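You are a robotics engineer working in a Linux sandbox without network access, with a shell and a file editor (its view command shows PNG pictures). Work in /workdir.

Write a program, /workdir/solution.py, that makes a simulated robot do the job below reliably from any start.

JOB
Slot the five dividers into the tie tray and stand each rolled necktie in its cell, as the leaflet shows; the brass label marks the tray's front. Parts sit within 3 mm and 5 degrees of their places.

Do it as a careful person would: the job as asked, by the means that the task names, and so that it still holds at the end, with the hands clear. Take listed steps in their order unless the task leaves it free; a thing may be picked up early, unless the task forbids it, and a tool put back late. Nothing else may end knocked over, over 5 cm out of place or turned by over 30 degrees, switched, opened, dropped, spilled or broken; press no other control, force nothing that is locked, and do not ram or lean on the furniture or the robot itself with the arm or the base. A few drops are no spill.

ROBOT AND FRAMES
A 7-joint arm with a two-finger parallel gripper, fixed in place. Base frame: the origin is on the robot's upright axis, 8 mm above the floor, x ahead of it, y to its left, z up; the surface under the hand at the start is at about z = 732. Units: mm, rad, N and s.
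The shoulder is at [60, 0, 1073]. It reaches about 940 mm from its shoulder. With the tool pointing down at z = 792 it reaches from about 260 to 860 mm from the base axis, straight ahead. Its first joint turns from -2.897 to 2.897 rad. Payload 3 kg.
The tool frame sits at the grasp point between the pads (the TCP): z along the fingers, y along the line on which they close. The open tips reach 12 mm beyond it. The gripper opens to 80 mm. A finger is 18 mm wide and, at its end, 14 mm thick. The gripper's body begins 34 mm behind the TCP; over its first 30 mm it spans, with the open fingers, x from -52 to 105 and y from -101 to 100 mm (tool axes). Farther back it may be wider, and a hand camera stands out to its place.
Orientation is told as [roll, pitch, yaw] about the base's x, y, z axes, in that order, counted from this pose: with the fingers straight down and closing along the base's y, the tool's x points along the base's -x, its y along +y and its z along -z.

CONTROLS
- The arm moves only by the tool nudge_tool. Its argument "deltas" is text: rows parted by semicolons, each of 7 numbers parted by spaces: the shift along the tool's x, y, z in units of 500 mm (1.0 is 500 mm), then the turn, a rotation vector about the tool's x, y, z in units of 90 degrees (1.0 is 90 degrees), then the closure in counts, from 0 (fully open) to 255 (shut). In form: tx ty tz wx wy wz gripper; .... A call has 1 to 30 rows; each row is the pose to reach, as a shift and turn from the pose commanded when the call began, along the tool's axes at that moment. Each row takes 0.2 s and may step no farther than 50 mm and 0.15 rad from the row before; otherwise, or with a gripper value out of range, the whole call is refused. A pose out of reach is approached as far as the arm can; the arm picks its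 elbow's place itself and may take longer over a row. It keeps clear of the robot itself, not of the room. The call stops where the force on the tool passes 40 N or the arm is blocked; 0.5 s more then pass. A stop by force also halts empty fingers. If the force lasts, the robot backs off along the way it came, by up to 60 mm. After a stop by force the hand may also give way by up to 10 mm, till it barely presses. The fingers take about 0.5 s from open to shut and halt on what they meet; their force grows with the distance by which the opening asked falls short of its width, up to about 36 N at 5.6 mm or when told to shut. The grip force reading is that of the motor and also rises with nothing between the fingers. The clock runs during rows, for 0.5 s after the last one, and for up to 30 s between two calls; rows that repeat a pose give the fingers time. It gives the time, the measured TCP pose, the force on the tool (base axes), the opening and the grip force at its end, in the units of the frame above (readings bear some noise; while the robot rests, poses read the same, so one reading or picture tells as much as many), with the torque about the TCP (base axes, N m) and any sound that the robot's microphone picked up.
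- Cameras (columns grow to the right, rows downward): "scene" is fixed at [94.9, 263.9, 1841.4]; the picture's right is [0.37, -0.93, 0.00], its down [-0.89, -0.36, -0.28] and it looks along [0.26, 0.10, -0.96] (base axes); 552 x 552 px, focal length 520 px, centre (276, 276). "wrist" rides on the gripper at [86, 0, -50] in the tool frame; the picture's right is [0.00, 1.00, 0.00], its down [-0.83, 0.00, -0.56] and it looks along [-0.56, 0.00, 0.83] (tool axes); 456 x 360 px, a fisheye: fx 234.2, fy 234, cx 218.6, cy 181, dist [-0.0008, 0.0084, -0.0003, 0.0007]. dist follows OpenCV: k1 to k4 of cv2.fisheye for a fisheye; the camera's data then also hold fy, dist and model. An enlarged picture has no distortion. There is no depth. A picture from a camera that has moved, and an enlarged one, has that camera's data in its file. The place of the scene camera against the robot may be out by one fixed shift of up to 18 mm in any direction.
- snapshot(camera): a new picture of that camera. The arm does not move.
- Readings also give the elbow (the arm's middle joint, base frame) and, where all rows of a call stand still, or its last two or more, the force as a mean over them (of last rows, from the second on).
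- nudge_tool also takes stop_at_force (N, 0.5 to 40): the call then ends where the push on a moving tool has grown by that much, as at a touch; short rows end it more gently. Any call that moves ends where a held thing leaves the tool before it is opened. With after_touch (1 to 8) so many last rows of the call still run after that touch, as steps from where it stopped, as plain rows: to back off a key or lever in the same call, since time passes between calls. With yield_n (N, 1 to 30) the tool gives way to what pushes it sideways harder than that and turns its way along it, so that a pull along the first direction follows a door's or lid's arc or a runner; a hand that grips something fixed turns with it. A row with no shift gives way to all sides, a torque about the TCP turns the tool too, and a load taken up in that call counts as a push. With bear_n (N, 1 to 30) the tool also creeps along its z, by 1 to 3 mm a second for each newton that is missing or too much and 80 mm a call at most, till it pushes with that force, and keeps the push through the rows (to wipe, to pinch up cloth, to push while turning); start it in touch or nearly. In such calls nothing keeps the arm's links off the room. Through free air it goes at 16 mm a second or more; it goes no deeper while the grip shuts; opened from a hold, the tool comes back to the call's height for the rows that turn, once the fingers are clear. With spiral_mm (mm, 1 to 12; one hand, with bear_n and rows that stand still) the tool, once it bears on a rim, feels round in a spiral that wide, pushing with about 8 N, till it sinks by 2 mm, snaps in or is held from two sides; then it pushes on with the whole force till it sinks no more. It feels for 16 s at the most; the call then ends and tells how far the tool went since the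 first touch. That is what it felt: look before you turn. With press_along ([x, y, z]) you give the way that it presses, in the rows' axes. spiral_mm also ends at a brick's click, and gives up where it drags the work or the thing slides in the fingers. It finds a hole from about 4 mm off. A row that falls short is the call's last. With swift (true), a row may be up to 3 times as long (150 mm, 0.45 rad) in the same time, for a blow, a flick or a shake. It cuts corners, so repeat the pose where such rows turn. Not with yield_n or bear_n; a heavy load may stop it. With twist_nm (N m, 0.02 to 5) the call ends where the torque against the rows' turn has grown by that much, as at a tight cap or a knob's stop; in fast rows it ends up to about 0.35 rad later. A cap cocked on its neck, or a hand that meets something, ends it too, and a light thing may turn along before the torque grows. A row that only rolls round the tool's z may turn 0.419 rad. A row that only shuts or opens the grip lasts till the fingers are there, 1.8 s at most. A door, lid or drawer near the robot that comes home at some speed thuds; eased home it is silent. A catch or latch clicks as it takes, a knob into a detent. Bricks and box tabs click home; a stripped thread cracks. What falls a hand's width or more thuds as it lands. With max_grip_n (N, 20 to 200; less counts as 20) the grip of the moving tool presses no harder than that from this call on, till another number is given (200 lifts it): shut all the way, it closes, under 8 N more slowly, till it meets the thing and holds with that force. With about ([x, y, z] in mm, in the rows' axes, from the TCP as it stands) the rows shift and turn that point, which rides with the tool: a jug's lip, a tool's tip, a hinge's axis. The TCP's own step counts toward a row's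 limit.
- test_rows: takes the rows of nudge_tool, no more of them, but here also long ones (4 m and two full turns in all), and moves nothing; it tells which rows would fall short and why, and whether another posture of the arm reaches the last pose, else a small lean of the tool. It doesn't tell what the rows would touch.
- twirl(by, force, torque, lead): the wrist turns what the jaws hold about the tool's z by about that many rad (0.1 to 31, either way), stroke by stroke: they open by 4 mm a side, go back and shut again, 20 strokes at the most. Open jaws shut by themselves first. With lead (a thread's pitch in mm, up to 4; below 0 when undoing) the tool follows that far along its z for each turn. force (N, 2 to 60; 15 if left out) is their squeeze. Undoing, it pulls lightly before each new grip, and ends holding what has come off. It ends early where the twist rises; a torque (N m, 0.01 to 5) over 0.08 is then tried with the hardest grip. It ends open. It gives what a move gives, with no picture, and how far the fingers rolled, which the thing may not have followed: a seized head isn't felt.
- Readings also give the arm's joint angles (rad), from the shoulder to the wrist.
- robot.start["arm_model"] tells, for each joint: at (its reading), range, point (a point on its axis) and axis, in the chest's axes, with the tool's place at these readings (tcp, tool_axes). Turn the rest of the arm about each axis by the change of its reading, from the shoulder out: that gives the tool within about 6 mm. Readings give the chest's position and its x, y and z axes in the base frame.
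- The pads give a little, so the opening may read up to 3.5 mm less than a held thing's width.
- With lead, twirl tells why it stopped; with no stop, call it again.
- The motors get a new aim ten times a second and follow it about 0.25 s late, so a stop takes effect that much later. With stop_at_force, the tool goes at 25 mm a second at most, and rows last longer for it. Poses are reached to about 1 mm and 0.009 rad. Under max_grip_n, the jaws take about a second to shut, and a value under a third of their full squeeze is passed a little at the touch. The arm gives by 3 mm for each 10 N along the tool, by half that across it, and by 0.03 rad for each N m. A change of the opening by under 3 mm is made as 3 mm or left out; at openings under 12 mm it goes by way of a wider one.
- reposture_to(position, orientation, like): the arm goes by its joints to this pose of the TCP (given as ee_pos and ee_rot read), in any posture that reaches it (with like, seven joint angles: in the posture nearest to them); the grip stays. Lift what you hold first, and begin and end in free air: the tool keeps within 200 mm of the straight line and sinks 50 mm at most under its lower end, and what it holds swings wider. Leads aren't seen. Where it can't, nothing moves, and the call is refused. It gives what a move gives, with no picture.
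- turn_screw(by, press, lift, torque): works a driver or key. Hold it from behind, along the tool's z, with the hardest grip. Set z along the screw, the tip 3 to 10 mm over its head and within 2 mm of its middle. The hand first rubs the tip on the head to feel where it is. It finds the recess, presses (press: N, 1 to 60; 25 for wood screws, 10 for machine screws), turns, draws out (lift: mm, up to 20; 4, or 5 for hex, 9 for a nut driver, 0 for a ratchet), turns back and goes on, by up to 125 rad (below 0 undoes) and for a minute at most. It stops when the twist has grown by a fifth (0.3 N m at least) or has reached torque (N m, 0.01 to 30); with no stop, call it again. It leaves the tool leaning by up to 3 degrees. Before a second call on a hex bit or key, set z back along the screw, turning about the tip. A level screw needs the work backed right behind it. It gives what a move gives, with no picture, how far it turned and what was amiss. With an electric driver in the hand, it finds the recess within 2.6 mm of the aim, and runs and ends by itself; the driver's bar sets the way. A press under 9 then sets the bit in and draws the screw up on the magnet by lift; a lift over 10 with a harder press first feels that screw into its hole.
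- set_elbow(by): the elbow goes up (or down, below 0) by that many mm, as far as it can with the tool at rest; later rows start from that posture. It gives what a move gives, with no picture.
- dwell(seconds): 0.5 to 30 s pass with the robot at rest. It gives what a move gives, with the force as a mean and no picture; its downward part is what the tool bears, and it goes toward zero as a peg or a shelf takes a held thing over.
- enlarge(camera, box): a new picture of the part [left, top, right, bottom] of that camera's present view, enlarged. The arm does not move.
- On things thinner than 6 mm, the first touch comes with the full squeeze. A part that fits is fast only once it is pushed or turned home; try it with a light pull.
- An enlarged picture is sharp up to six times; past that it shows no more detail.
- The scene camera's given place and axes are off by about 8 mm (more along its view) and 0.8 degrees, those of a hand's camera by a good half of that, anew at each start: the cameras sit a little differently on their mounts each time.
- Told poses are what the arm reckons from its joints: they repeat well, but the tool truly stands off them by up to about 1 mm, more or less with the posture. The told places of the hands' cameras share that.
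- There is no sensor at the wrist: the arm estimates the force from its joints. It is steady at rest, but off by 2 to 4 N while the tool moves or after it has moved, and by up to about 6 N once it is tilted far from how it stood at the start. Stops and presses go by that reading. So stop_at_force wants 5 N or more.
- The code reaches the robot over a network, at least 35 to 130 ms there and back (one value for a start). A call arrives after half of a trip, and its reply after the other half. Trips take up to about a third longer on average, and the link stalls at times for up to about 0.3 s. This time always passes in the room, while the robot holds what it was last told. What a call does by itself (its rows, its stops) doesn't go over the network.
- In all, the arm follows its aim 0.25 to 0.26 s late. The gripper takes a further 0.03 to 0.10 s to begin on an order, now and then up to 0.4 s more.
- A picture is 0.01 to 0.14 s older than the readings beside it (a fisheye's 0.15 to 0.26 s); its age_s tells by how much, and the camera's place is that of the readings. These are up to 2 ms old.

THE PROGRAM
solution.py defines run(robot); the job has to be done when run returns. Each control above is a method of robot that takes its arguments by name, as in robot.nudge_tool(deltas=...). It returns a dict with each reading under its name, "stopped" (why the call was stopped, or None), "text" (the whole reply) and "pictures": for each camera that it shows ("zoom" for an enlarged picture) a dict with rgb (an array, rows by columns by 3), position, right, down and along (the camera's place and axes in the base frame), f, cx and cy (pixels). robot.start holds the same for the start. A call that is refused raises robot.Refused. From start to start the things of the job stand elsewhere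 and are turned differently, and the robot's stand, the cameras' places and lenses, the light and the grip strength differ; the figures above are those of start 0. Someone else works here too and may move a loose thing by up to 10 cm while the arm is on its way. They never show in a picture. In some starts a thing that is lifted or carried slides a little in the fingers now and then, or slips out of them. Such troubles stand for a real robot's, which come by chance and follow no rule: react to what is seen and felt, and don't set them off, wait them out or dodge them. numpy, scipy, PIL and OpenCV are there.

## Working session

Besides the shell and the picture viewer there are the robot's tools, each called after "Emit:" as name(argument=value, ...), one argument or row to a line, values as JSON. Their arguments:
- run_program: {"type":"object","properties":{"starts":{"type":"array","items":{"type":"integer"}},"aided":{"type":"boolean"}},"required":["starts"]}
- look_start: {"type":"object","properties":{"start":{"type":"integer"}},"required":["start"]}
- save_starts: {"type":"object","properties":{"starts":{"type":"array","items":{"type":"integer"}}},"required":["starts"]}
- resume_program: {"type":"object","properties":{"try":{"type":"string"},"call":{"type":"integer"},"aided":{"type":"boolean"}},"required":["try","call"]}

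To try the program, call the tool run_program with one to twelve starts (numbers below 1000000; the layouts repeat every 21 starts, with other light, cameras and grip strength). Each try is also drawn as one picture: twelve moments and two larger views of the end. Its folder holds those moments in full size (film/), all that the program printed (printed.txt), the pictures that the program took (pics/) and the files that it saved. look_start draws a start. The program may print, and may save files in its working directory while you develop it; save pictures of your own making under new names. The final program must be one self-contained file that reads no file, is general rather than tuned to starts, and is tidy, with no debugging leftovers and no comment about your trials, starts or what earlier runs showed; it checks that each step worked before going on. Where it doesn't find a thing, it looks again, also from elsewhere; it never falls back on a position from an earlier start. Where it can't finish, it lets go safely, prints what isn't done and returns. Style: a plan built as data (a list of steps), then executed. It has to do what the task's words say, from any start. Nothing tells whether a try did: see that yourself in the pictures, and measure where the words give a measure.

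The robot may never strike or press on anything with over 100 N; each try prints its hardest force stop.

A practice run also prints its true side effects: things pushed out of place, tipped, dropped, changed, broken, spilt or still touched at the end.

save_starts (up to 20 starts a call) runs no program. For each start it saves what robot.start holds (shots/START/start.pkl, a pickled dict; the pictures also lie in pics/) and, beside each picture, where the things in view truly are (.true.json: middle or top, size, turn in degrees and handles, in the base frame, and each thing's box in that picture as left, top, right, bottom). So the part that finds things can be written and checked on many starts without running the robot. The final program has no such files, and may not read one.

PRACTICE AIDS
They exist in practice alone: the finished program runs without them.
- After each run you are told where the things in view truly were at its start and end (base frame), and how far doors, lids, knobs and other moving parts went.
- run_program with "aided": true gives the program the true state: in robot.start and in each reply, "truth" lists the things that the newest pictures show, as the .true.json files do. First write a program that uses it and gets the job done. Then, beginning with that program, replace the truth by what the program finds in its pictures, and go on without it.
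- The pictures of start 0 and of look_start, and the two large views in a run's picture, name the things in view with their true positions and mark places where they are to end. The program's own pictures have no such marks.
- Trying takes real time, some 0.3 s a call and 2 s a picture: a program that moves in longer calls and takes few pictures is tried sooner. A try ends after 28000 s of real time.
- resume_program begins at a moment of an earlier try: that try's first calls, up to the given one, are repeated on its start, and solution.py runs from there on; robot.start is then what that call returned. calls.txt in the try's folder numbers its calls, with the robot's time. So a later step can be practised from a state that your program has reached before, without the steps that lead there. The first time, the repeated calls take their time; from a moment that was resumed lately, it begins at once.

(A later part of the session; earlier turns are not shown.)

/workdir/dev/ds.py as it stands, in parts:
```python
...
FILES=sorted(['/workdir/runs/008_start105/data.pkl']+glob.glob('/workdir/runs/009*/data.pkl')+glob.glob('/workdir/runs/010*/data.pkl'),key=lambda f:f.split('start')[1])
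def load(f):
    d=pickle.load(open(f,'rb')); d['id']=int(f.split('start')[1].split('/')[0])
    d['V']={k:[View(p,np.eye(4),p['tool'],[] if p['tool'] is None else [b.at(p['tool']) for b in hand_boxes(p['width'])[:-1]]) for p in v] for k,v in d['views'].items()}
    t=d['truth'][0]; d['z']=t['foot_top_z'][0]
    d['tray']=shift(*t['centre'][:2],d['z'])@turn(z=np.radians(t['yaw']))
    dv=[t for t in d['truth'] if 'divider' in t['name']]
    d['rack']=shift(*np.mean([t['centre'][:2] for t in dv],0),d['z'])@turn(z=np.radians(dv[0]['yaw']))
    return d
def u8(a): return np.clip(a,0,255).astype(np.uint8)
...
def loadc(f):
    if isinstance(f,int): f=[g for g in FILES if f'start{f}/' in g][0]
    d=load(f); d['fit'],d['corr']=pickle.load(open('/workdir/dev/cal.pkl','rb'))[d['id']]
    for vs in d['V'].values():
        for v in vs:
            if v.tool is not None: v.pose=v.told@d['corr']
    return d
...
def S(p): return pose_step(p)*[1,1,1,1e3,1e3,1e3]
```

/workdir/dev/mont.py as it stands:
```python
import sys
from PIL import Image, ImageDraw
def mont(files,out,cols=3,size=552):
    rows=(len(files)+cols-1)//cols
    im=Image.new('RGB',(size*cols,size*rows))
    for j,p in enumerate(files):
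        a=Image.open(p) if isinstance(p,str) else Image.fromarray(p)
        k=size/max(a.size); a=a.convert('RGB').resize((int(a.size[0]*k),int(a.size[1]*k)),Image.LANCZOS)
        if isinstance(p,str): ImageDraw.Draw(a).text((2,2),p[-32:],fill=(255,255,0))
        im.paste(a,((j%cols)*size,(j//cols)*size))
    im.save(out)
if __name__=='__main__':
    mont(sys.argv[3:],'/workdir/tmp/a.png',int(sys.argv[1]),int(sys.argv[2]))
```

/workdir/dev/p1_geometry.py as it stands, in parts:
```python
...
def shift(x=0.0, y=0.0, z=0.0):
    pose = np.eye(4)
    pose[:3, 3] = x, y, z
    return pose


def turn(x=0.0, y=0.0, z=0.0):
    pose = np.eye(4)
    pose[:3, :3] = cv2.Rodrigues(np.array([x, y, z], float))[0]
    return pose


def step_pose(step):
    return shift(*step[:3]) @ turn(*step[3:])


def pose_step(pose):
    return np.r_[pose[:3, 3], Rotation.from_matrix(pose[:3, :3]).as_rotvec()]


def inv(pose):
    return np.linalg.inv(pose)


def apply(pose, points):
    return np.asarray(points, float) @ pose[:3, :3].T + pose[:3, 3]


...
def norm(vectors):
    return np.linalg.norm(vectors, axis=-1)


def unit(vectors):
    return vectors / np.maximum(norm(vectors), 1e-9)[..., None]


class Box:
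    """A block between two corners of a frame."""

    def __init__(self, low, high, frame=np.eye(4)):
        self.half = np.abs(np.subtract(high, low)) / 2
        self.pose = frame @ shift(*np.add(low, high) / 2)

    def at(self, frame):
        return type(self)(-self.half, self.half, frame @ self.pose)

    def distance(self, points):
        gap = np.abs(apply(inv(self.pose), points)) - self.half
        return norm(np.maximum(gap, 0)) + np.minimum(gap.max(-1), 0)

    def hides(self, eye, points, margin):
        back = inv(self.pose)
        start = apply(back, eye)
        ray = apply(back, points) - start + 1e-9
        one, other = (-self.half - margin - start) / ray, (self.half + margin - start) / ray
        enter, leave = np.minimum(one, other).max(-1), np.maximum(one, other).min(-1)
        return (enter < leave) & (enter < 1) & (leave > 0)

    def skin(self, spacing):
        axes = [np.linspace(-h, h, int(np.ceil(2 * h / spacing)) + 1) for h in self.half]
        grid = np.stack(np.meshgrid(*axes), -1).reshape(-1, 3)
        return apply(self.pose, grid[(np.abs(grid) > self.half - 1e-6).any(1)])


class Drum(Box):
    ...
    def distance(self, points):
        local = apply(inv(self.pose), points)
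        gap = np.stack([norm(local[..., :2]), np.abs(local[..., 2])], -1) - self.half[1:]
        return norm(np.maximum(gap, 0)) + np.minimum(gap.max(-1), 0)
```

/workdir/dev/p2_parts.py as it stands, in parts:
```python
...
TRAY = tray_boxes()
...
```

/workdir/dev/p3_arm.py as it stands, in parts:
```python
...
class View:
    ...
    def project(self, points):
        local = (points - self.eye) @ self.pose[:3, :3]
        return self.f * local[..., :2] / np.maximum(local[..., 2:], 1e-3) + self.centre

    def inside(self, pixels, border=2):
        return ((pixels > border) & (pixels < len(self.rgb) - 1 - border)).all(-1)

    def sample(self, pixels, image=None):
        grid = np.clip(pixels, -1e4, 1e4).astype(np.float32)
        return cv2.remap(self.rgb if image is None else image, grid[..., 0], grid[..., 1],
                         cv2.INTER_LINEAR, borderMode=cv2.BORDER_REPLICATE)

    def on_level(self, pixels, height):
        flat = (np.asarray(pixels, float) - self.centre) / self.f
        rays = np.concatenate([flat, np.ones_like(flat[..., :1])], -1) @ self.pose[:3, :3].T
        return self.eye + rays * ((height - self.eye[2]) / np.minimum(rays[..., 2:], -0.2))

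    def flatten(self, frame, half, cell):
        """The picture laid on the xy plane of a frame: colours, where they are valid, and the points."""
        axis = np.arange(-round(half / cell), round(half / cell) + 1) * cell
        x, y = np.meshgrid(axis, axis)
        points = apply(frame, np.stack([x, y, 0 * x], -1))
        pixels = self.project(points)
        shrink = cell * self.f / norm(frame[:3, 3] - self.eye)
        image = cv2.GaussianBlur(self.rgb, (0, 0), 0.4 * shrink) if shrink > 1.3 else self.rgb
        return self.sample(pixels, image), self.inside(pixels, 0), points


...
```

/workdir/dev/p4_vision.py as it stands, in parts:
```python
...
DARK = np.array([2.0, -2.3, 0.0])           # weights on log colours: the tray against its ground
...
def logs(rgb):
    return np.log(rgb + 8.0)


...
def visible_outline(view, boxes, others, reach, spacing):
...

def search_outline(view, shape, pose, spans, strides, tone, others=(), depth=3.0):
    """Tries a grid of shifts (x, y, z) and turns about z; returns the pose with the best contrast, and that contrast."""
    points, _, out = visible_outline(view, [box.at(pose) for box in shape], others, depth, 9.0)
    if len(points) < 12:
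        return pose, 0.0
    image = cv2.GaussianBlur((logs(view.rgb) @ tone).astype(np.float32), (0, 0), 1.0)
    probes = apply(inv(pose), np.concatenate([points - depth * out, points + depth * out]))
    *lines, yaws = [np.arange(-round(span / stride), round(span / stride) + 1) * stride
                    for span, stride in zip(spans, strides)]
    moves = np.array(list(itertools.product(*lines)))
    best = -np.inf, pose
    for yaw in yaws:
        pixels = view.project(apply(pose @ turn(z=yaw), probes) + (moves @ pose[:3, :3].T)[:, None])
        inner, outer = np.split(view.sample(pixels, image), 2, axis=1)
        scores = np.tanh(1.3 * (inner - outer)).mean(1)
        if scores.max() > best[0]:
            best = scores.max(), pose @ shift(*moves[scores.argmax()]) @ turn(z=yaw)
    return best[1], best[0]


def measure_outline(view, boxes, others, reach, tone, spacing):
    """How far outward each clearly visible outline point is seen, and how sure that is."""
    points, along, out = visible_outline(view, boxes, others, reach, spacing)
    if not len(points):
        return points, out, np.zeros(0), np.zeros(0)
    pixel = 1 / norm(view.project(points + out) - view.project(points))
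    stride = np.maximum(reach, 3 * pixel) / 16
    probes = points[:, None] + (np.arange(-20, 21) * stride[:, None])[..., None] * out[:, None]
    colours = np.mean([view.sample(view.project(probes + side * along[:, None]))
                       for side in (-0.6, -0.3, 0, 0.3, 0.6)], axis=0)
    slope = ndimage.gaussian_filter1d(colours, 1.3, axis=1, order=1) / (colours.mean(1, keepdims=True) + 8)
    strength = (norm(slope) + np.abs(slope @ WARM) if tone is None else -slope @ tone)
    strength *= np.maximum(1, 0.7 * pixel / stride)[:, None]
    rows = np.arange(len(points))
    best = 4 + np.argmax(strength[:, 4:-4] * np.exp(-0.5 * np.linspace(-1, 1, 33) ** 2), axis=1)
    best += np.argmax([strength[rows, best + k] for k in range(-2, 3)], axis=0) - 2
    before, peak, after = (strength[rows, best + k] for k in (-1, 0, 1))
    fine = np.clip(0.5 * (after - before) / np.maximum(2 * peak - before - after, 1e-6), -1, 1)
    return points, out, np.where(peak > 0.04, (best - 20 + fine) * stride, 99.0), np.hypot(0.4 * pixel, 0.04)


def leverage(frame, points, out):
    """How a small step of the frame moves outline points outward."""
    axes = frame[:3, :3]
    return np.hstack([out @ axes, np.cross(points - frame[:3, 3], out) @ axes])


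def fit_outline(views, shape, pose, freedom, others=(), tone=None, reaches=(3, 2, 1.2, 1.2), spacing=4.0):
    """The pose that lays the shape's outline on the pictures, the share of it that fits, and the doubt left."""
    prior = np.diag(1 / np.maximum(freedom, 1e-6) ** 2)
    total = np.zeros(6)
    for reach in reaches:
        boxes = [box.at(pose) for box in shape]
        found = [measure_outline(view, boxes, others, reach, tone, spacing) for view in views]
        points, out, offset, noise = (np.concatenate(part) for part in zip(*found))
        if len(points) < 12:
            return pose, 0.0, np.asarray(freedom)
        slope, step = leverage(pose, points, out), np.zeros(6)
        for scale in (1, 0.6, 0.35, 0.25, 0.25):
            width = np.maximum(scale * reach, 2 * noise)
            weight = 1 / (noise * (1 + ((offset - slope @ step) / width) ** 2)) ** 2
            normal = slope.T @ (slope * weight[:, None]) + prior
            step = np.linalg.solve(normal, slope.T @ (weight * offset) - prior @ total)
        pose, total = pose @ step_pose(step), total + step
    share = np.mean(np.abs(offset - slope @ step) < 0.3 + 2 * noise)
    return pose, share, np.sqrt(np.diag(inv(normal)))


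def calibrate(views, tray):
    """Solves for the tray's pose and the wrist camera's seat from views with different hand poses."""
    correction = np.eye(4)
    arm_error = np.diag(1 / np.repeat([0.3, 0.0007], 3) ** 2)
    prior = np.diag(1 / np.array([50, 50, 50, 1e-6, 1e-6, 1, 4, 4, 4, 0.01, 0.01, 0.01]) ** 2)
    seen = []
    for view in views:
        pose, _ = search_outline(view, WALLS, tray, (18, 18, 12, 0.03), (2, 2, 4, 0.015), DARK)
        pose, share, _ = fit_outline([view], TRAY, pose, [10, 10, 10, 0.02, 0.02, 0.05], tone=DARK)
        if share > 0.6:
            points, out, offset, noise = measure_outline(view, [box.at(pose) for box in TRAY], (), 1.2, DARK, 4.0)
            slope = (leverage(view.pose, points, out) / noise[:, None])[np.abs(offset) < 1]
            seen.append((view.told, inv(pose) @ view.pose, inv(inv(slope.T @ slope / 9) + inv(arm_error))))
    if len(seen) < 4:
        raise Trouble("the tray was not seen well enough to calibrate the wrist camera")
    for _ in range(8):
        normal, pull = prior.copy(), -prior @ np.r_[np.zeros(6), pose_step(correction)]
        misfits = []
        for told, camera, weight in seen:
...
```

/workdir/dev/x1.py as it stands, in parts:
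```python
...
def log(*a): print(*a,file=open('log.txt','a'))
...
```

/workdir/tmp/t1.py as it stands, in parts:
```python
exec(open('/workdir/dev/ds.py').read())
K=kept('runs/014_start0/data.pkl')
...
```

View /workdir/tmp/a.png

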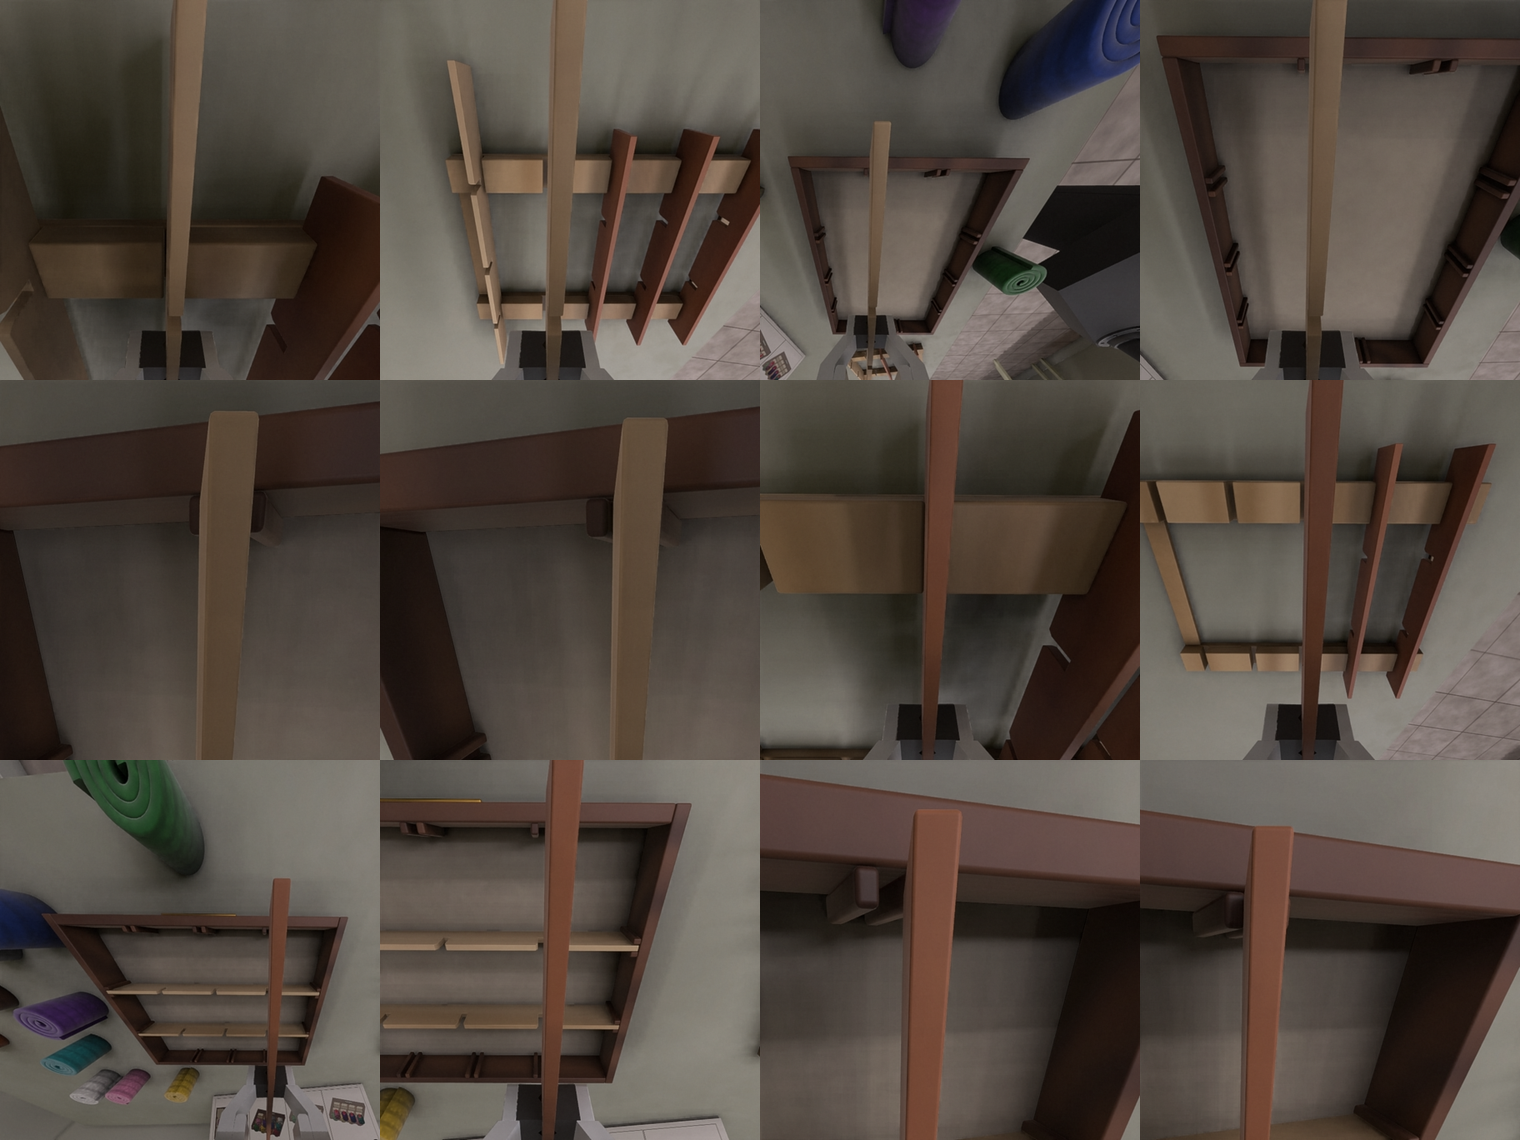

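```bash
cd /workdir
cat > tmp/t6.py <<'E'
exec(open('/workdir/dev/ds.py').read())
ims=[];raw=[]
for f in FILES:
    d=loadc(f)
    for v,t in zip(d['V']['tie'],d['ties']):
        fr=shift(*t['centre'][:2],d['fit'][2,3]+.6+60)@turn(z=np.radians(t['yaw']))
        im,ok,_=v.flatten(fr,32,.25); ims.append(im); raw.append(u8(v.rgb))
# align
def hp(im):
    g=np.log(im.max(2)+8).astype(np.float32); return cv2.GaussianBlur(g,(0,0),1)-cv2.GaussianBlur(g,(0,0),6)
H=[hp(i) for i in ims]; yy,xx=np.mgrid[-128:129,-128:129]; M=(np.hypot(xx,yy)<80).astype(np.float32)
ref=np.mean(H,0); 
for it in range(3):
    sh=[]
    for h in H:
        r=cv2.matchTemplate(h,(ref*M)[16:-16,16:-16].astype(np.float32),cv2.TM_CCORR); y,x=np.unravel_index(r.argmax(),r.shape); sh.append((y-16,x-16))
    sh=np.array(sh); sh-=np.round(sh.mean(0)).astype(int)
    ref=np.mean([np.roll(h,-s,(0,1)) for h,s in zip(H,sh)],0)
print(sh.std(0)/4)
L=np.mean([np.roll(np.log(i.max(2)+8)-np.median(np.log(i.max(2)+8)[M>0]),-s,(0,1)) for i,s in zip(ims,sh)],0)
C=np.mean([np.roll(norm(logs(i)-np.median(logs(i)[M>0],0)),-s,(0,1)) for i,s in zip(ims,sh)],0)
np.save('tmp/spiral.npy',L)
g=lambda a:np.repeat(u8(a)[::-1,:,None],3,2)
pol=cv2.warpPolar(L.astype(np.float32),(256,256),(128,128),128,cv2.WARP_POLAR_LINEAR+cv2.INTER_LINEAR)
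mont([g(200+L*200),g(255-C*250),g(200+pol*250),raw[3],raw[9],raw[22]],'tmp/a.png',3,500)
for a in range(0,360,30):
    r=np.arange(0,30,.1); p=ndimage.map_coordinates(L,[128+4*r*np.sin(np.radians(a)),128+4*r*np.cos(np.radians(a))],order=3)
    from scipy.signal import find_peaks
    k,pr=find_peaks(-p,prominence=.03); print(a,r[k].round(1),pr['prominences'].round(2))
E
python3 tmp/t6.py
```

```text
[0.86 0.88]
0 [ 5.9 11.5 17.1] [0.18 0.26 0.26]
30 [ 6.5 12.  17.5] [0.29 0.26 0.22]
60 [ 6.9 12.4 17.9] [0.28 0.26 0.21]
90 [ 7.4 13.  18.4] [0.27 0.24 0.19]
120 [ 0.9  7.9 13.4 19. ] [0.06 0.27 0.25 0.22]
150 [ 1.   8.4 14.  19.6] [0.15 0.31 0.26 0.23]
180 [ 1.3  9.  14.5 20.2] [0.27 0.28 0.27 0.13]
210 [ 1.1  9.5 15.  25. ] [0.37 0.26 0.25 0.03]
240 [ 1.4 10.  15.4] [0.47 0.24 0.2 ]
270 [ 1.6 10.4 15.9] [0.55 0.26 0.18]
300 [ 2.3 10.8 16.2] [0.52 0.24 0.23]
330 [ 2.  11.2 16.7] [0.46 0.27 0.26]
```

View /workdir/tmp/a.png

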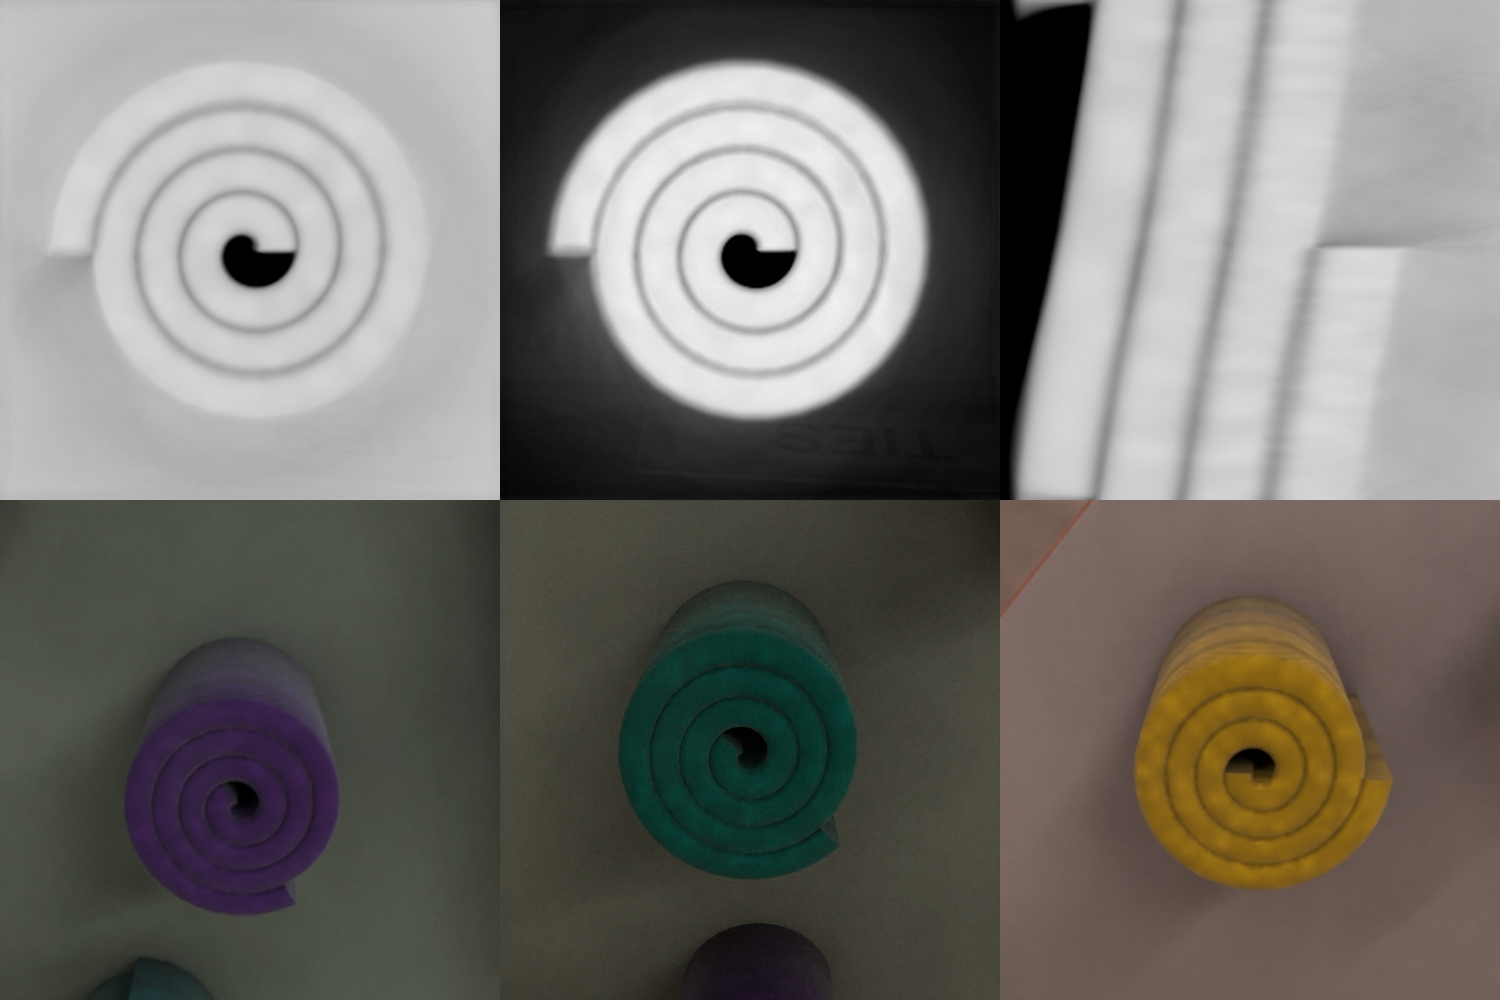

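```bash
cd /workdir; python3 - <<'E'
import glob,json,pickle
names={}
for f in sorted(glob.glob('shots/*/pics/*.true.json')+glob.glob('shots/*/*.true.json')):
    T=json.load(open(f)); T=T if isinstance(T,list) else T.get('things',T)
    for t in T:
        if not any(k in t['name'] for k in('tie','divider')): names.setdefault(t['name'],[]).append((f,t))
for k,v in names.items():
    print(k,len(v))
    for f,t in v[:4]: print(' ',f,t)
E
```

```text
(no output)
```

```bash
cd /workdir && ls shots | head -3; ls shots/1 shots/1/pics; head -c 700 shots/1/pics/*wrist*.true.json; grep -rl -i leaflet --include=*.json --include=*.txt . | head; grep -rho '"name": "[^"]*"' --include=*.json . | sort | uniq -c
```

```text
0
1
10
shots/1:
pics
start.pkl

shots/1/pics:
000_scene.json
000_scene.png
000_scene.true.json
000_wrist.json
000_wrist.png
000_wrist.true.json
{"time_s": 0.0, "things": [{"name": "tie tray", "centre": [421.0, 576.0, 766.0], "size": [284.0, 218.0, 38.0], "yaw": -37.0, "tilt": 0, "foot_top_z": [747.0, 785.0], "box": [212, 184, 353, 292]}, {"name": "long divider", "centre": [130.0, 700.0, 769.0], "size": [267.0, 4.0, 32.0], "yaw": -35.0, "tilt": 0, "foot_top_z": [753.0, 785.0], "box": [309, 74, 420, 194]}, {"name": "long divider", "centre": [158.0, 740.0, 769.0], "size": [267.0, 4.0, 32.0], "yaw": -35.0, "tilt": 0, "foot_top_z": [753.0, 785.0], "box": [323, 92, 426, 205]}, {"name": "short divider", "centre": [47.0, 583.0, 769.0], "size": [199.0, 4.0, 32.0], "yaw": -35.0, "tilt": 0, "foot_top_z": [753.0, 785.0], "box": [269, 35, 373, 1    340 "name": "long divider"
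   1700 "name": "rolled necktie"
    510 "name": "short divider"
    170 "name": "tie tray"
```

```bash
cd /workdir && cat >> dev/ds.py <<'E'
def mosaic(views,frame,half,cell):
    acc=0;w=0
    for v in views:
        im,ok,_=v.flatten(frame,half,cell); acc=acc+im*ok[...,None]; w=w+ok[...,None]
    return acc/np.maximum(w,1)
E
cat > tmp/t7.py <<'E'
exec(open('/workdir/dev/ds.py').read())
d=loadc(120); ims=[u8(d['V']['full'][0].rgb)]
for tilt in (20,30):
    fr=shift(549,766,880)@turn(z=np.radians(-44))@turn(x=np.radians(90-tilt))
    im=np.ascontiguousarray(u8(mosaic(d['V']['tiles'],fr,280,1)*1.3)[::-1])
    im[30::50,::4]=(255,0,0); im[::4,30::50]=(255,0,0); ims.append(im)
mont(ims,'tmp/a.png',3,561)
print(S(inv(d['fit'])@shift(549,766,880)@turn(z=np.radians(-44))))
E
python3 tmp/t7.py
```

```text
[-31.36 325.45 134.18  -0.    -0.   127.29]
```

View /workdir/tmp/a.png

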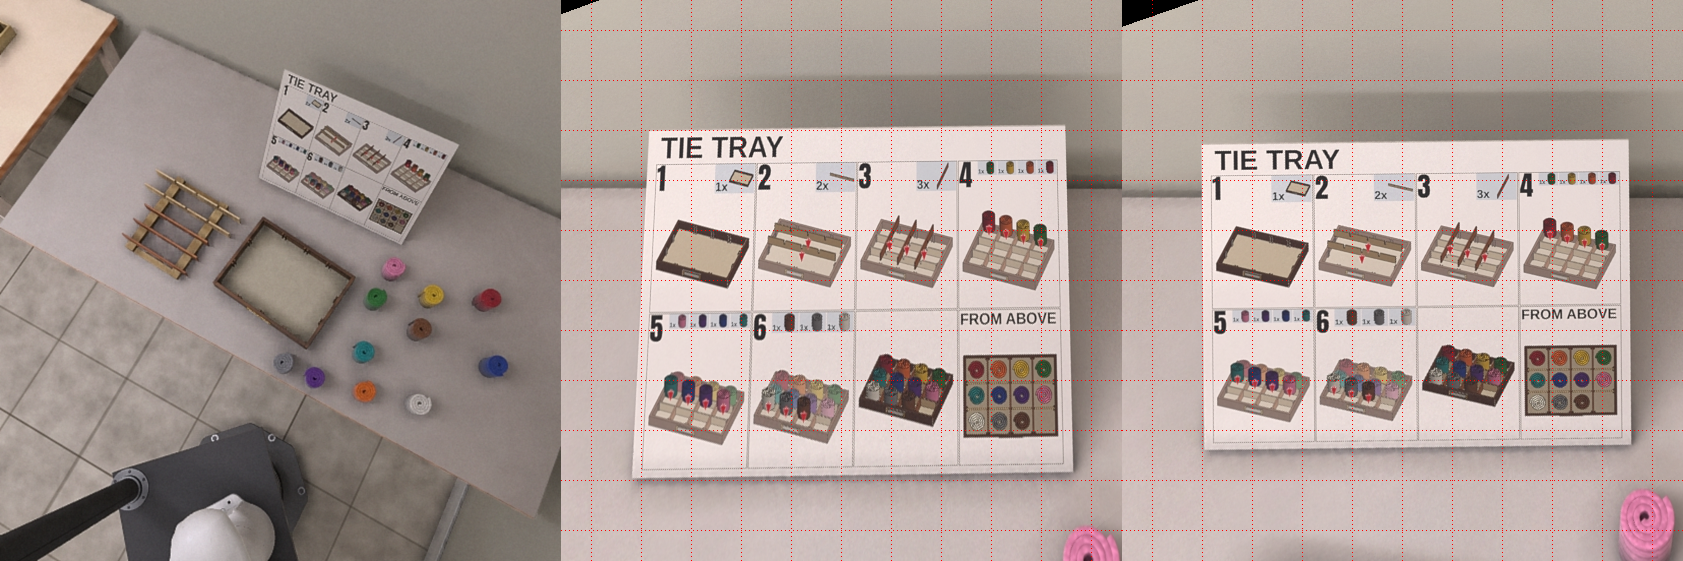

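```bash
cd /workdir && python3 - <<'E'
s=open('dev/p4_vision.py').read()
a=s.index('def fit_outline'); b=s.index('def calibrate')
s=s[:a]+'''def fit_pose(measure, pose, freedom, reaches):
    """The pose that agrees best with measured offsets, and the share of them that it explains."""
    prior = np.diag(1 / np.maximum(freedom, 1e-6) ** 2)
    total = np.zeros(6)
    for reach in reaches:
        points, out, offset, noise = (np.concatenate(part) for part in zip(*measure(pose, reach)))
        if len(points) < 12:
            return pose, 0.0
        slope, step = leverage(pose, points, out), np.zeros(6)
        for scale in (1, 0.6, 0.35, 0.25, 0.25):
            width = np.maximum(scale * reach, 2 * noise)
            weight = 1 / (noise * (1 + ((offset - slope @ step) / width) ** 2)) ** 2
            step = np.linalg.solve(slope.T @ (slope * weight[:, None]) + prior,
                                   slope.T @ (weight * offset) - prior @ total)
        pose, total = pose @ step_pose(step), total + step
    return pose, np.mean(np.abs(offset - slope @ step) < 0.3 + 2 * noise)


def fit_outline(views, shape, pose, freedom, tone, others=(), reaches=(3, 2, 1.2, 1.2), spacing=4.0):
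    def measure(guess, reach):
        return [measure_outline(view, placed(shape, guess), others, reach, tone, spacing) for view in views]
    return fit_pose(measure, pose, freedom, reaches)


def peaks(scores, gap, count):
    """Rows and columns of the highest local maxima."""
    found = np.argwhere(scores == ndimage.maximum_filter(scores, gap))
    return found[np.argsort(-scores[tuple(found.T)])[:count]]


def find_shape(view, shape, table, tone, others=()):
    """Looks for a shape anywhere on the table; returns its likeliest pose and the contrast there."""
    middle = view.on_level(np.full(2, len(view.rgb) / 2), table + 20)
    colours, valid, points = view.flatten(shift(*middle), 520, 4)
    image = logs(colours) @ tone
    image = (np.clip(image - np.median(image[valid]), 0, 0.7) * valid).astype(np.float32)
    yaws = np.arange(0, 2 * np.pi, 0.09)
    scores = []
    for yaw in yaws:
        grid = apply(turn(z=-yaw), square_grid(184, 4))
        gap = np.min([box.distance(grid + [0, 0, box.pose[2, 3]]) for box in shape], axis=0)
        cover = (gap < 3).astype(np.float32)
        scores.append(cv2.filter2D(image, -1, blur(cover, 1) - blur(cover, 4), borderType=cv2.BORDER_CONSTANT))
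    scores = np.array(scores)
    guesses = [shift(*points[row, column, :2], table) @ turn(z=yaws[scores[:, row, column].argmax()] + flip)
               for row, column in peaks(scores.max(0), 7, 3) for flip in (0, np.pi)]
    return max((search_outline(view, shape, guess, (12, 12, 0, 0.06), (3, 3, 1, 0.03), tone, others)
                for guess in guesses), key=lambda found: found[1])


'''+s[b:]
s=s.replace("pose, share, _ = fit_outline([view], TRAY, pose, [10, 10, 10, 0.02, 0.02, 0.05], tone=DARK)","pose, share = fit_outline([view], TRAY, pose, [10, 10, 10, 0.02, 0.02, 0.05], DARK)")
s=s.replace("[box.at(pose) for box in shape]","placed(shape, pose)").replace("[box.at(pose) for box in TRAY]","placed(TRAY, pose)")
s=s.replace("cv2.GaussianBlur((logs(view.rgb) @ tone).astype(np.float32), (0, 0), 1.0)","blur(logs(view.rgb) @ tone, 1.0)")
s=s.replace('''def search_outline(view, shape, pose, spans, strides, tone, others=(), depth=3.0):
    """Tries a grid of shifts (x, y, z) and turns about z; returns the pose with the best contrast, and that contrast."""
    points, _, out = visible_outline(view, placed(shape, pose), others, depth, 9.0)
    if len(points) < 12:
        return pose, 0.0
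    image = blur(logs(view.rgb) @ tone, 1.0)
    probes = apply(inv(pose), np.concatenate([points - depth * out, points + depth * out]))
''','''def search_probes(view, image, probes, pose, spans, strides):
    """Tries a grid of shifts and turns about z for the most contrast between the two halves of the probes."""
''').replace('''        inner, outer = np.split(view.sample(pixels, image), 2, axis=1)
        scores = np.tanh(1.3 * (inner - outer)).mean(1)
''','''        inner, outer = np.split(np.where(view.inside(pixels), view.sample(pixels, image), np.nan), 2, axis=1)
        scores = np.nan_to_num(np.tanh(1.3 * (inner - outer))).mean(1)
''').replace('''def measure_outline(''','''def search_outline(view, shape, pose, spans, strides, tone, others=(), depth=2.5):
    points, _, out = visible_outline(view, placed(shape, pose), others, depth, 9.0)
    if len(points) < 12:
        return pose, 0.0
    probes = apply(inv(pose), np.concatenate([points - depth * out, points + depth * out]))
    return search_probes(view, blur(logs(view.rgb) @ tone, 1.0), probes, pose, spans, strides)


def measure_outline(''',1)
open('dev/p4_vision.py','w').write(s)
s=open('dev/p1_geometry.py').read()
s=s.replace('''class Box:''','''def square_grid(half, cell):
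    axis = np.arange(-round(half / cell), round(half / cell) + 1) * cell
    x, y = np.meshgrid(axis, axis)
    return np.stack([x, y, 0 * x], -1)


def blur(image, sigma):
    return cv2.GaussianBlur(image.astype(np.float32), (0, 0), sigma)


def placed(shape, pose):
    return [box.at(pose) for box in shape]


class Box:''')
open('dev/p1_geometry.py','w').write(s)
s=open('dev/p3_arm.py').read()
s=s.replace('''        axis = np.arange(-round(half / cell), round(half / cell) + 1) * cell
        x, y = np.meshgrid(axis, axis)
        points = apply(frame, np.stack([x, y, 0 * x], -1))
''','''        points = apply(frame, square_grid(half, cell))
''').replace("cv2.GaussianBlur(self.rgb, (0, 0), 0.4 * shrink)","blur(self.rgb, 0.4 * shrink)")
s=s.replace('''    def sample(self''','''    def shows(self, points, others=()):
        clear = self.inside(self.project(points))
        for box in [*others, *self.blinds]:
            clear &= ~box.hides(self.eye, points, 0.0)
        return clear

    def sample(self''').replace("self.inside(pixels, 0), points","self.shows(points), points")
s=s.replace('''    def inside(self, pixels, border=2):
        return ((pixels > border) & (pixels < len(self.rgb) - 1 - border)).all(-1)''','''    def inside(self, pixels):
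        within = (pixels > 1) & (pixels < len(self.rgb) - 2)
        return within[..., 0] & within[..., 1]''')
open('dev/p3_arm.py','w').write(s)
E
cat > dev/p5_things.py <<'E'
# ---------------------------------------------------------------- the leaflet

LEAFLET_FACE = shift(z=133) @ turn(x=np.pi / 3)
LEAFLET = Box((-214, -154, -25), (214, 154, 2), LEAFLET_FACE)


def leaflet_probes():
    """Pairs of white paper and darker points: across the leaflet's border and its three dark drawings."""
    light, dark = [], []
    for x, y, half_x, half_y, way in ((0, 0, 213, 152, -1), (154, -88, 46, 36, 1), (52, -82, 30, 22, 1),
                                      (-154, 35, 34, 20, 1)):
        depth = way * (4 if half_x > 40 else 13)
        for share, side in itertools.product(np.linspace(-0.8, 0.8, 9 if way < 0 else 3), (-1, 1)):
            for probes, step in ((light, depth), (dark, -way * 6)):
                probes += [(x + share * half_x, y + side * (half_y + step), 0),
                           (x + side * (half_x + step), y + share * half_y, 0)]
    return apply(LEAFLET_FACE, light + dark)


def find_leaflet(view, guess, span, swing):
    image = 2 * logs(view.rgb).mean(2)
    pixel = view.f / norm(guess[:3, 3] - view.eye)
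    pose, _ = search_probes(view, 2 * blur(image, 6 * pixel), leaflet_probes(), guess,
                            (span, span, 0, swing), (10, 10, 1, 0.06))
    return search_probes(view, blur(image, 2 * pixel), leaflet_probes(), pose, (16, 16, 0, 0.06), (2, 2, 1, 0.015))


# ---------------------------------------------------------------- the ties (a tie's frame lies on its top)

PITCH = 5.56                                # of the roll's spiral, whose tail points along -x


def seam_radius(angle):
    return 0.55 + PITCH * angle / (2 * np.pi)


def spiral_pattern(grid):
    """How a tie's top is shaded: dark in the seam and in the middle."""
    radius = norm(grid[..., :2])
    turns = (radius - seam_radius(np.arctan2(grid[..., 1], grid[..., 0]) % (2 * np.pi))) / PITCH
    shade = np.where(turns < 0, 1, np.exp(-0.5 * ((turns - np.round(turns)) * PITCH / 0.6) ** 2))
    return ((blur(shade, 4) - shade) * (radius < 19)).astype(np.float32)


SPIRAL_YAWS = np.arange(24) * np.pi / 12
SPIRALS = [spiral_pattern(apply(turn(z=-yaw), square_grid(19, 0.5))) for yaw in SPIRAL_YAWS]


def shade_of(rgb):
    return np.log(norm(rgb) + 12).astype(np.float32)


def search_spiral(view, frame, span):
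    """The tie top that matches best in the xy plane of a frame, and the correlation."""
    colours, valid, points = view.flatten(frame, span + 19, 0.5)
    shade = shade_of(colours)
    detail = np.clip(blur(shade, 0.8) - blur(shade, 4), -0.15, 0.08) * valid
    power = cv2.matchTemplate(detail ** 2, np.float32(SPIRALS[0] != 0), cv2.TM_CCORR)
    scores = np.array([cv2.matchTemplate(detail, pattern / np.linalg.norm(pattern), cv2.TM_CCORR)
                       for pattern in SPIRALS]) / np.sqrt(np.maximum(power, 0) + 0.1)
    yaw, row, column = np.unravel_index(scores.argmax(), scores.shape)
    return shift(*points[row + 38, column + 38] - frame[:3, 3]) @ frame @ turn(z=SPIRAL_YAWS[yaw]), scores.max()


def top_colour(view, top):
    colours, valid, points = view.flatten(top, 18, 1.0)
    radius = norm(points - top[:3, 3])
    return np.median(colours[(radius > 8) & (radius < 18)], axis=0)


def measure_spiral(view, top, reach):
    """Offsets of the seam, and of the tail's end, from where a tie top would have them."""
    angles = np.linspace(2.2 * np.pi, 6.9 * np.pi, 100)
    rays = np.column_stack([np.cos(angles), np.sin(angles), 0 * angles])
    tail = np.outer(np.linspace(21.3, 24.3, 8), [-1, 0, 0])
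    points = apply(top, np.concatenate([rays * seam_radius(angles)[:, None], tail]))
    out = np.concatenate([rays, np.tile([0, -1, 0], (len(tail), 1))]) @ top[:3, :3].T
    is_tail = np.arange(len(points)) >= len(angles)
    stride = np.where(is_tail, 4 * reach, max(reach, 1.5)) / 24
    probes = points[:, None] + (np.arange(-24, 25) * stride[:, None])[..., None] * out[:, None]
    along = np.cross(out, top[:3, 2])[:, None]
    colours = np.mean([view.sample(view.project(probes + side * along)) for side in (-0.4, 0, 0.4)], axis=0)
    seam = ndimage.gaussian_filter1d(shade_of(colours), 4, axis=1, order=2, mode="nearest", truncate=8)
    change = norm(ndimage.gaussian_filter1d(logs(colours), 1.2, axis=1, order=1, mode="nearest"))
    sharp = (change > 0.5 * change.max(1, keepdims=True)) & (change == ndimage.maximum_filter1d(change, 3, axis=1))
    offset = (np.where(is_tail, sharp.argmax(1), seam.argmax(1)) - 24) * stride
    pixel = 1 / norm(view.project(points + out) - view.project(points))
    clear = view.shows(points + 0.5 * top[:3, 2])
    return points[clear], out[clear], offset[clear], np.hypot(0.3 * pixel, 0.08)[clear], is_tail[clear]


def fit_spiral(views, top, freedom):
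    """The pose of a tie top near the given one, and the share of its seam that was seen."""
    def seam(guess, reach):
        found = [measure_spiral(view, guess, reach) for view in views]
        return [[part[~is_tail] for part in parts] for *parts, is_tail in found]
    top, share = fit_pose(seam, top, [*freedom, 0.1], (2.5, 1.5))
    for reach in (2.0, 0.7):
        found = [measure_spiral(view, top, reach) for view in views]
        tail = np.concatenate([offset[is_tail] for _, _, offset, _, is_tail in found])
        if len(tail) > 4:
            top = top @ turn(z=np.median(tail) / 22.8)
        top, share = fit_pose(seam, top, [*freedom, 0], (1.0,))
    return top, share


def spot_ties(view, level, others=()):
    """Points on a level where the picture shows a dark middle in an even disc."""
    middle = view.on_level(np.full(2, len(view.rgb) / 2), level)
    colours, valid, points = view.flatten(shift(*middle), 360, 1.5)
    image = logs(colours).astype(np.float32)
    radius = norm(square_grid(30, 1.5))
    ring = np.float32((radius > 8) & (radius < 18))
    mean = cv2.filter2D(image, -1, ring / ring.sum())
    spread = np.sqrt(np.maximum(cv2.filter2D(blur(image, 1) ** 2, -1, ring / ring.sum()) - mean ** 2, 0).mean(2))
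    shade = shade_of(colours)
    dip = cv2.erode(blur(shade, 1.2), np.uint8((radius > 9) & (radius < 17))) - blur(shade, 1.2)
    scores = np.where(valid, dip - spread, -1)
    found = [points[row, column] for row, column in peaks(scores, 27, 25) if scores[row, column] > 0.08]
    return [point for point in found if view.shows(point[None], others)[0]]


E
cat > tmp/t8.py <<'E'
exec(open('/workdir/dev/ds.py').read())
R=[];t0=time.time()
for f in FILES:
    d=loadc(f)
    for v,t in zip(d['V']['tie'],d['ties']):
        fr=shift(*t['centre'][:2],d['fit'][2,3]+.6+60)@turn(z=np.radians(t['yaw']))
        p,s=search_spiral(v,shift(*fr[:3,3]),12)
        q,sh=fit_spiral([v],p,[5,5,3,0,0])
        e=pose_step(inv(fr)@q); e0=pose_step(inv(fr)@p)
        R.append([s,sh,*e[:3],np.degrees(e[5]),np.degrees(e0[5]),d['id']])
R=np.array(R); print((time.time()-t0)/len(R)); print(R.mean(0),R.std(0),R.min(0),R.max(0),sep='\n'); print(R[np.abs(R[:,5])>2.5])
E
python3 tmp/t8.py
```

```text
0.041538425211636525
[  0.78   0.99  -0.07  -0.06   0.    -0.27   3.36 115.9 ]
[0.05 0.04 0.75 0.66 0.   2.78 5.27 6.28]
[  0.61   0.6   -1.8   -1.71   0.   -26.44  -8.   105.  ]
[  0.87   1.     2.57   1.71   0.     1.94  15.   127.  ]
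[[  0.81   0.6   -0.07  -1.04   0.   -26.44  -2.   109.  ]
 [  0.8    1.     0.24  -0.04   0.    -2.74   4.   111.  ]]
```

```bash
cd /workdir && python3 - <<'E'
s=open('dev/p5_things.py').read()
s=s.replace('''    out = np.concatenate([rays, np.tile([0, -1, 0], (len(tail), 1))]) @ top[:3, :3].T
''','''    normals = unit(rays + np.cross(rays, [0, 0, 1]) * PITCH / (2 * np.pi * seam_radius(angles)[:, None]))
    out = np.concatenate([normals, np.tile([0, -1, 0], (len(tail), 1))]) @ top[:3, :3].T
''').replace('''    return points[clear], out[clear], offset''','''    across = np.cross(along[:, 0], points - view.eye)
    out = across / (across * out).sum(1, keepdims=True)
    return points[clear], out[clear], offset''')
open('dev/p5_things.py','w').write(s)
E
cat >> tmp/t8.py <<'E'
ims=[]
for i in np.argsort(-np.abs(R[:,5]))[:4]:
    d=loadc(int(R[i,7])); v,t=d['V']['tie'][i%5],d['ties'][i%5]
    fr=shift(*t['centre'][:2],d['fit'][2,3]+.6+60)@turn(z=np.radians(t['yaw'])); ims.append(u8(v.flatten(fr,32,.2)[0][::-1]*1.5))
mont(ims,'tmp/a.png',4,320)
E
python3 tmp/t8.py
```

```text
0.04081107985298588
[  0.78   0.99  -0.09  -0.01  -0.33  -0.13   3.36 115.9 ]
[0.05 0.01 0.67 0.59 0.5  1.46 5.27 6.28]
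[  0.61   0.95  -1.86  -1.42  -1.8   -9.11  -8.   105.  ]
[  0.87   1.     2.46   1.63   1.03   2.03  15.   127.  ]
[[  0.81   1.    -0.09  -0.11  -1.8   -9.11  -2.   109.  ]
 [  0.8    1.     0.24  -0.09   0.14  -2.62   4.   111.  ]
 [  0.72   0.99  -0.33  -0.06  -1.24  -4.65   4.   114.  ]]
```

View /workdir/tmp/a.png

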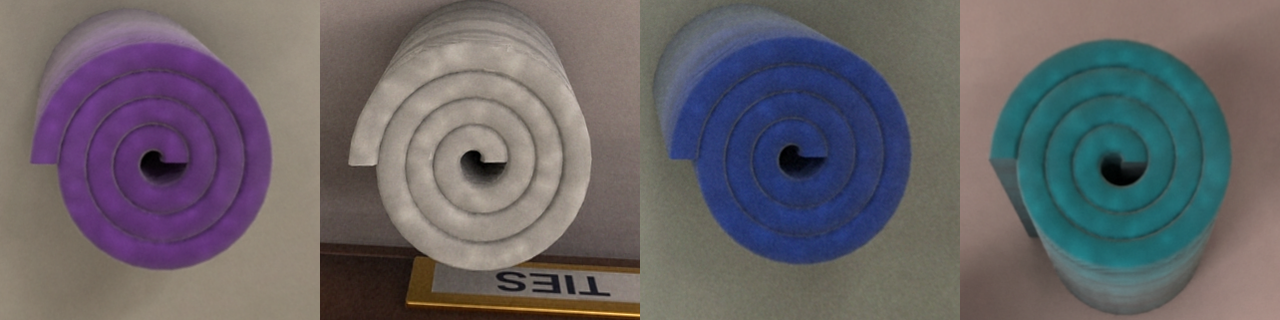

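```bash
cd /workdir && python3 - <<'E'
s=open('dev/p5_things.py').read()
s=s.replace("[*freedom, 0.1], (2.5, 1.5))","[*freedom, 0], (2.5,))").replace("for reach in (2.0, 0.7):","for reach in (2.0, 1.2, 0.6):")
s=s.replace("np.log(norm(rgb) + 12)","np.log(rgb.max(-1) - 0.3 * rgb.min(-1) + 8)")
open('dev/p5_things.py','w').write(s)
E
python3 tmp/t8.py
```

```text
0.04581318936257992
[  0.83   1.    -0.1    0.    -0.37  -0.34   4.07 115.9 ]
[0.02 0.   0.69 0.62 0.7  3.25 5.34 6.28]
[  0.75   0.97  -1.88  -1.43  -5.51 -31.36  -8.   105.  ]
[  0.88   1.     2.44   1.66   1.13   1.9   16.   127.  ]
[[  0.8    1.    -0.67   1.06  -5.51 -31.36  -2.   109.  ]
 [  0.81   1.     0.27  -0.1    0.11  -2.74   4.   111.  ]
 [  0.81   1.    -0.26  -0.39  -0.88  -3.75   4.   114.  ]]
```

```bash
cd /workdir && cat > tmp/t1.py <<'E'
exec(open('/workdir/dev/ds.py').read())
for k in (109,114):
  d=loadc(k)
  for v,t in zip(d['V']['tie'],d['ties']):
    fr=shift(*t['centre'][:2],d['fit'][2,3]+.6+60)@turn(z=np.radians(t['yaw']))
    p,o,off,n,it=measure_spiral(v,fr,2.); print(off[it])
E
python3 tmp/t1.py
```

```text
[-0.33 -0.33 -0.33 -0.33 -0.33 -0.33 -0.33 -0.33]
[0.67 0.67 0.67 0.67 0.67 0.67 0.67 0.67]
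[0. 0. 0. 0. 0. 0. 0. 0.]
[-7.33 -7.33 -7.33 -7.33 -7.33 -7.   -5.33 -1.33]
[0.67 0.67 0.67 0.67 0.67 0.67 0.67 0.67]
[1.   1.   1.   1.   1.33 1.33 1.33 1.33]
[0.67 0.67 0.67 0.67 0.67 0.67 0.67 0.67]
[0.67 0.67 0.67 0.67 0.33 0.33 0.67 0.67]
[ 0.33  0.33  0.33  0.33  0.33  0.33 -7.33 -6.33]
[-7.67  0.    7.67  7.    6.   -7.67 -7.67  3.  ]
```

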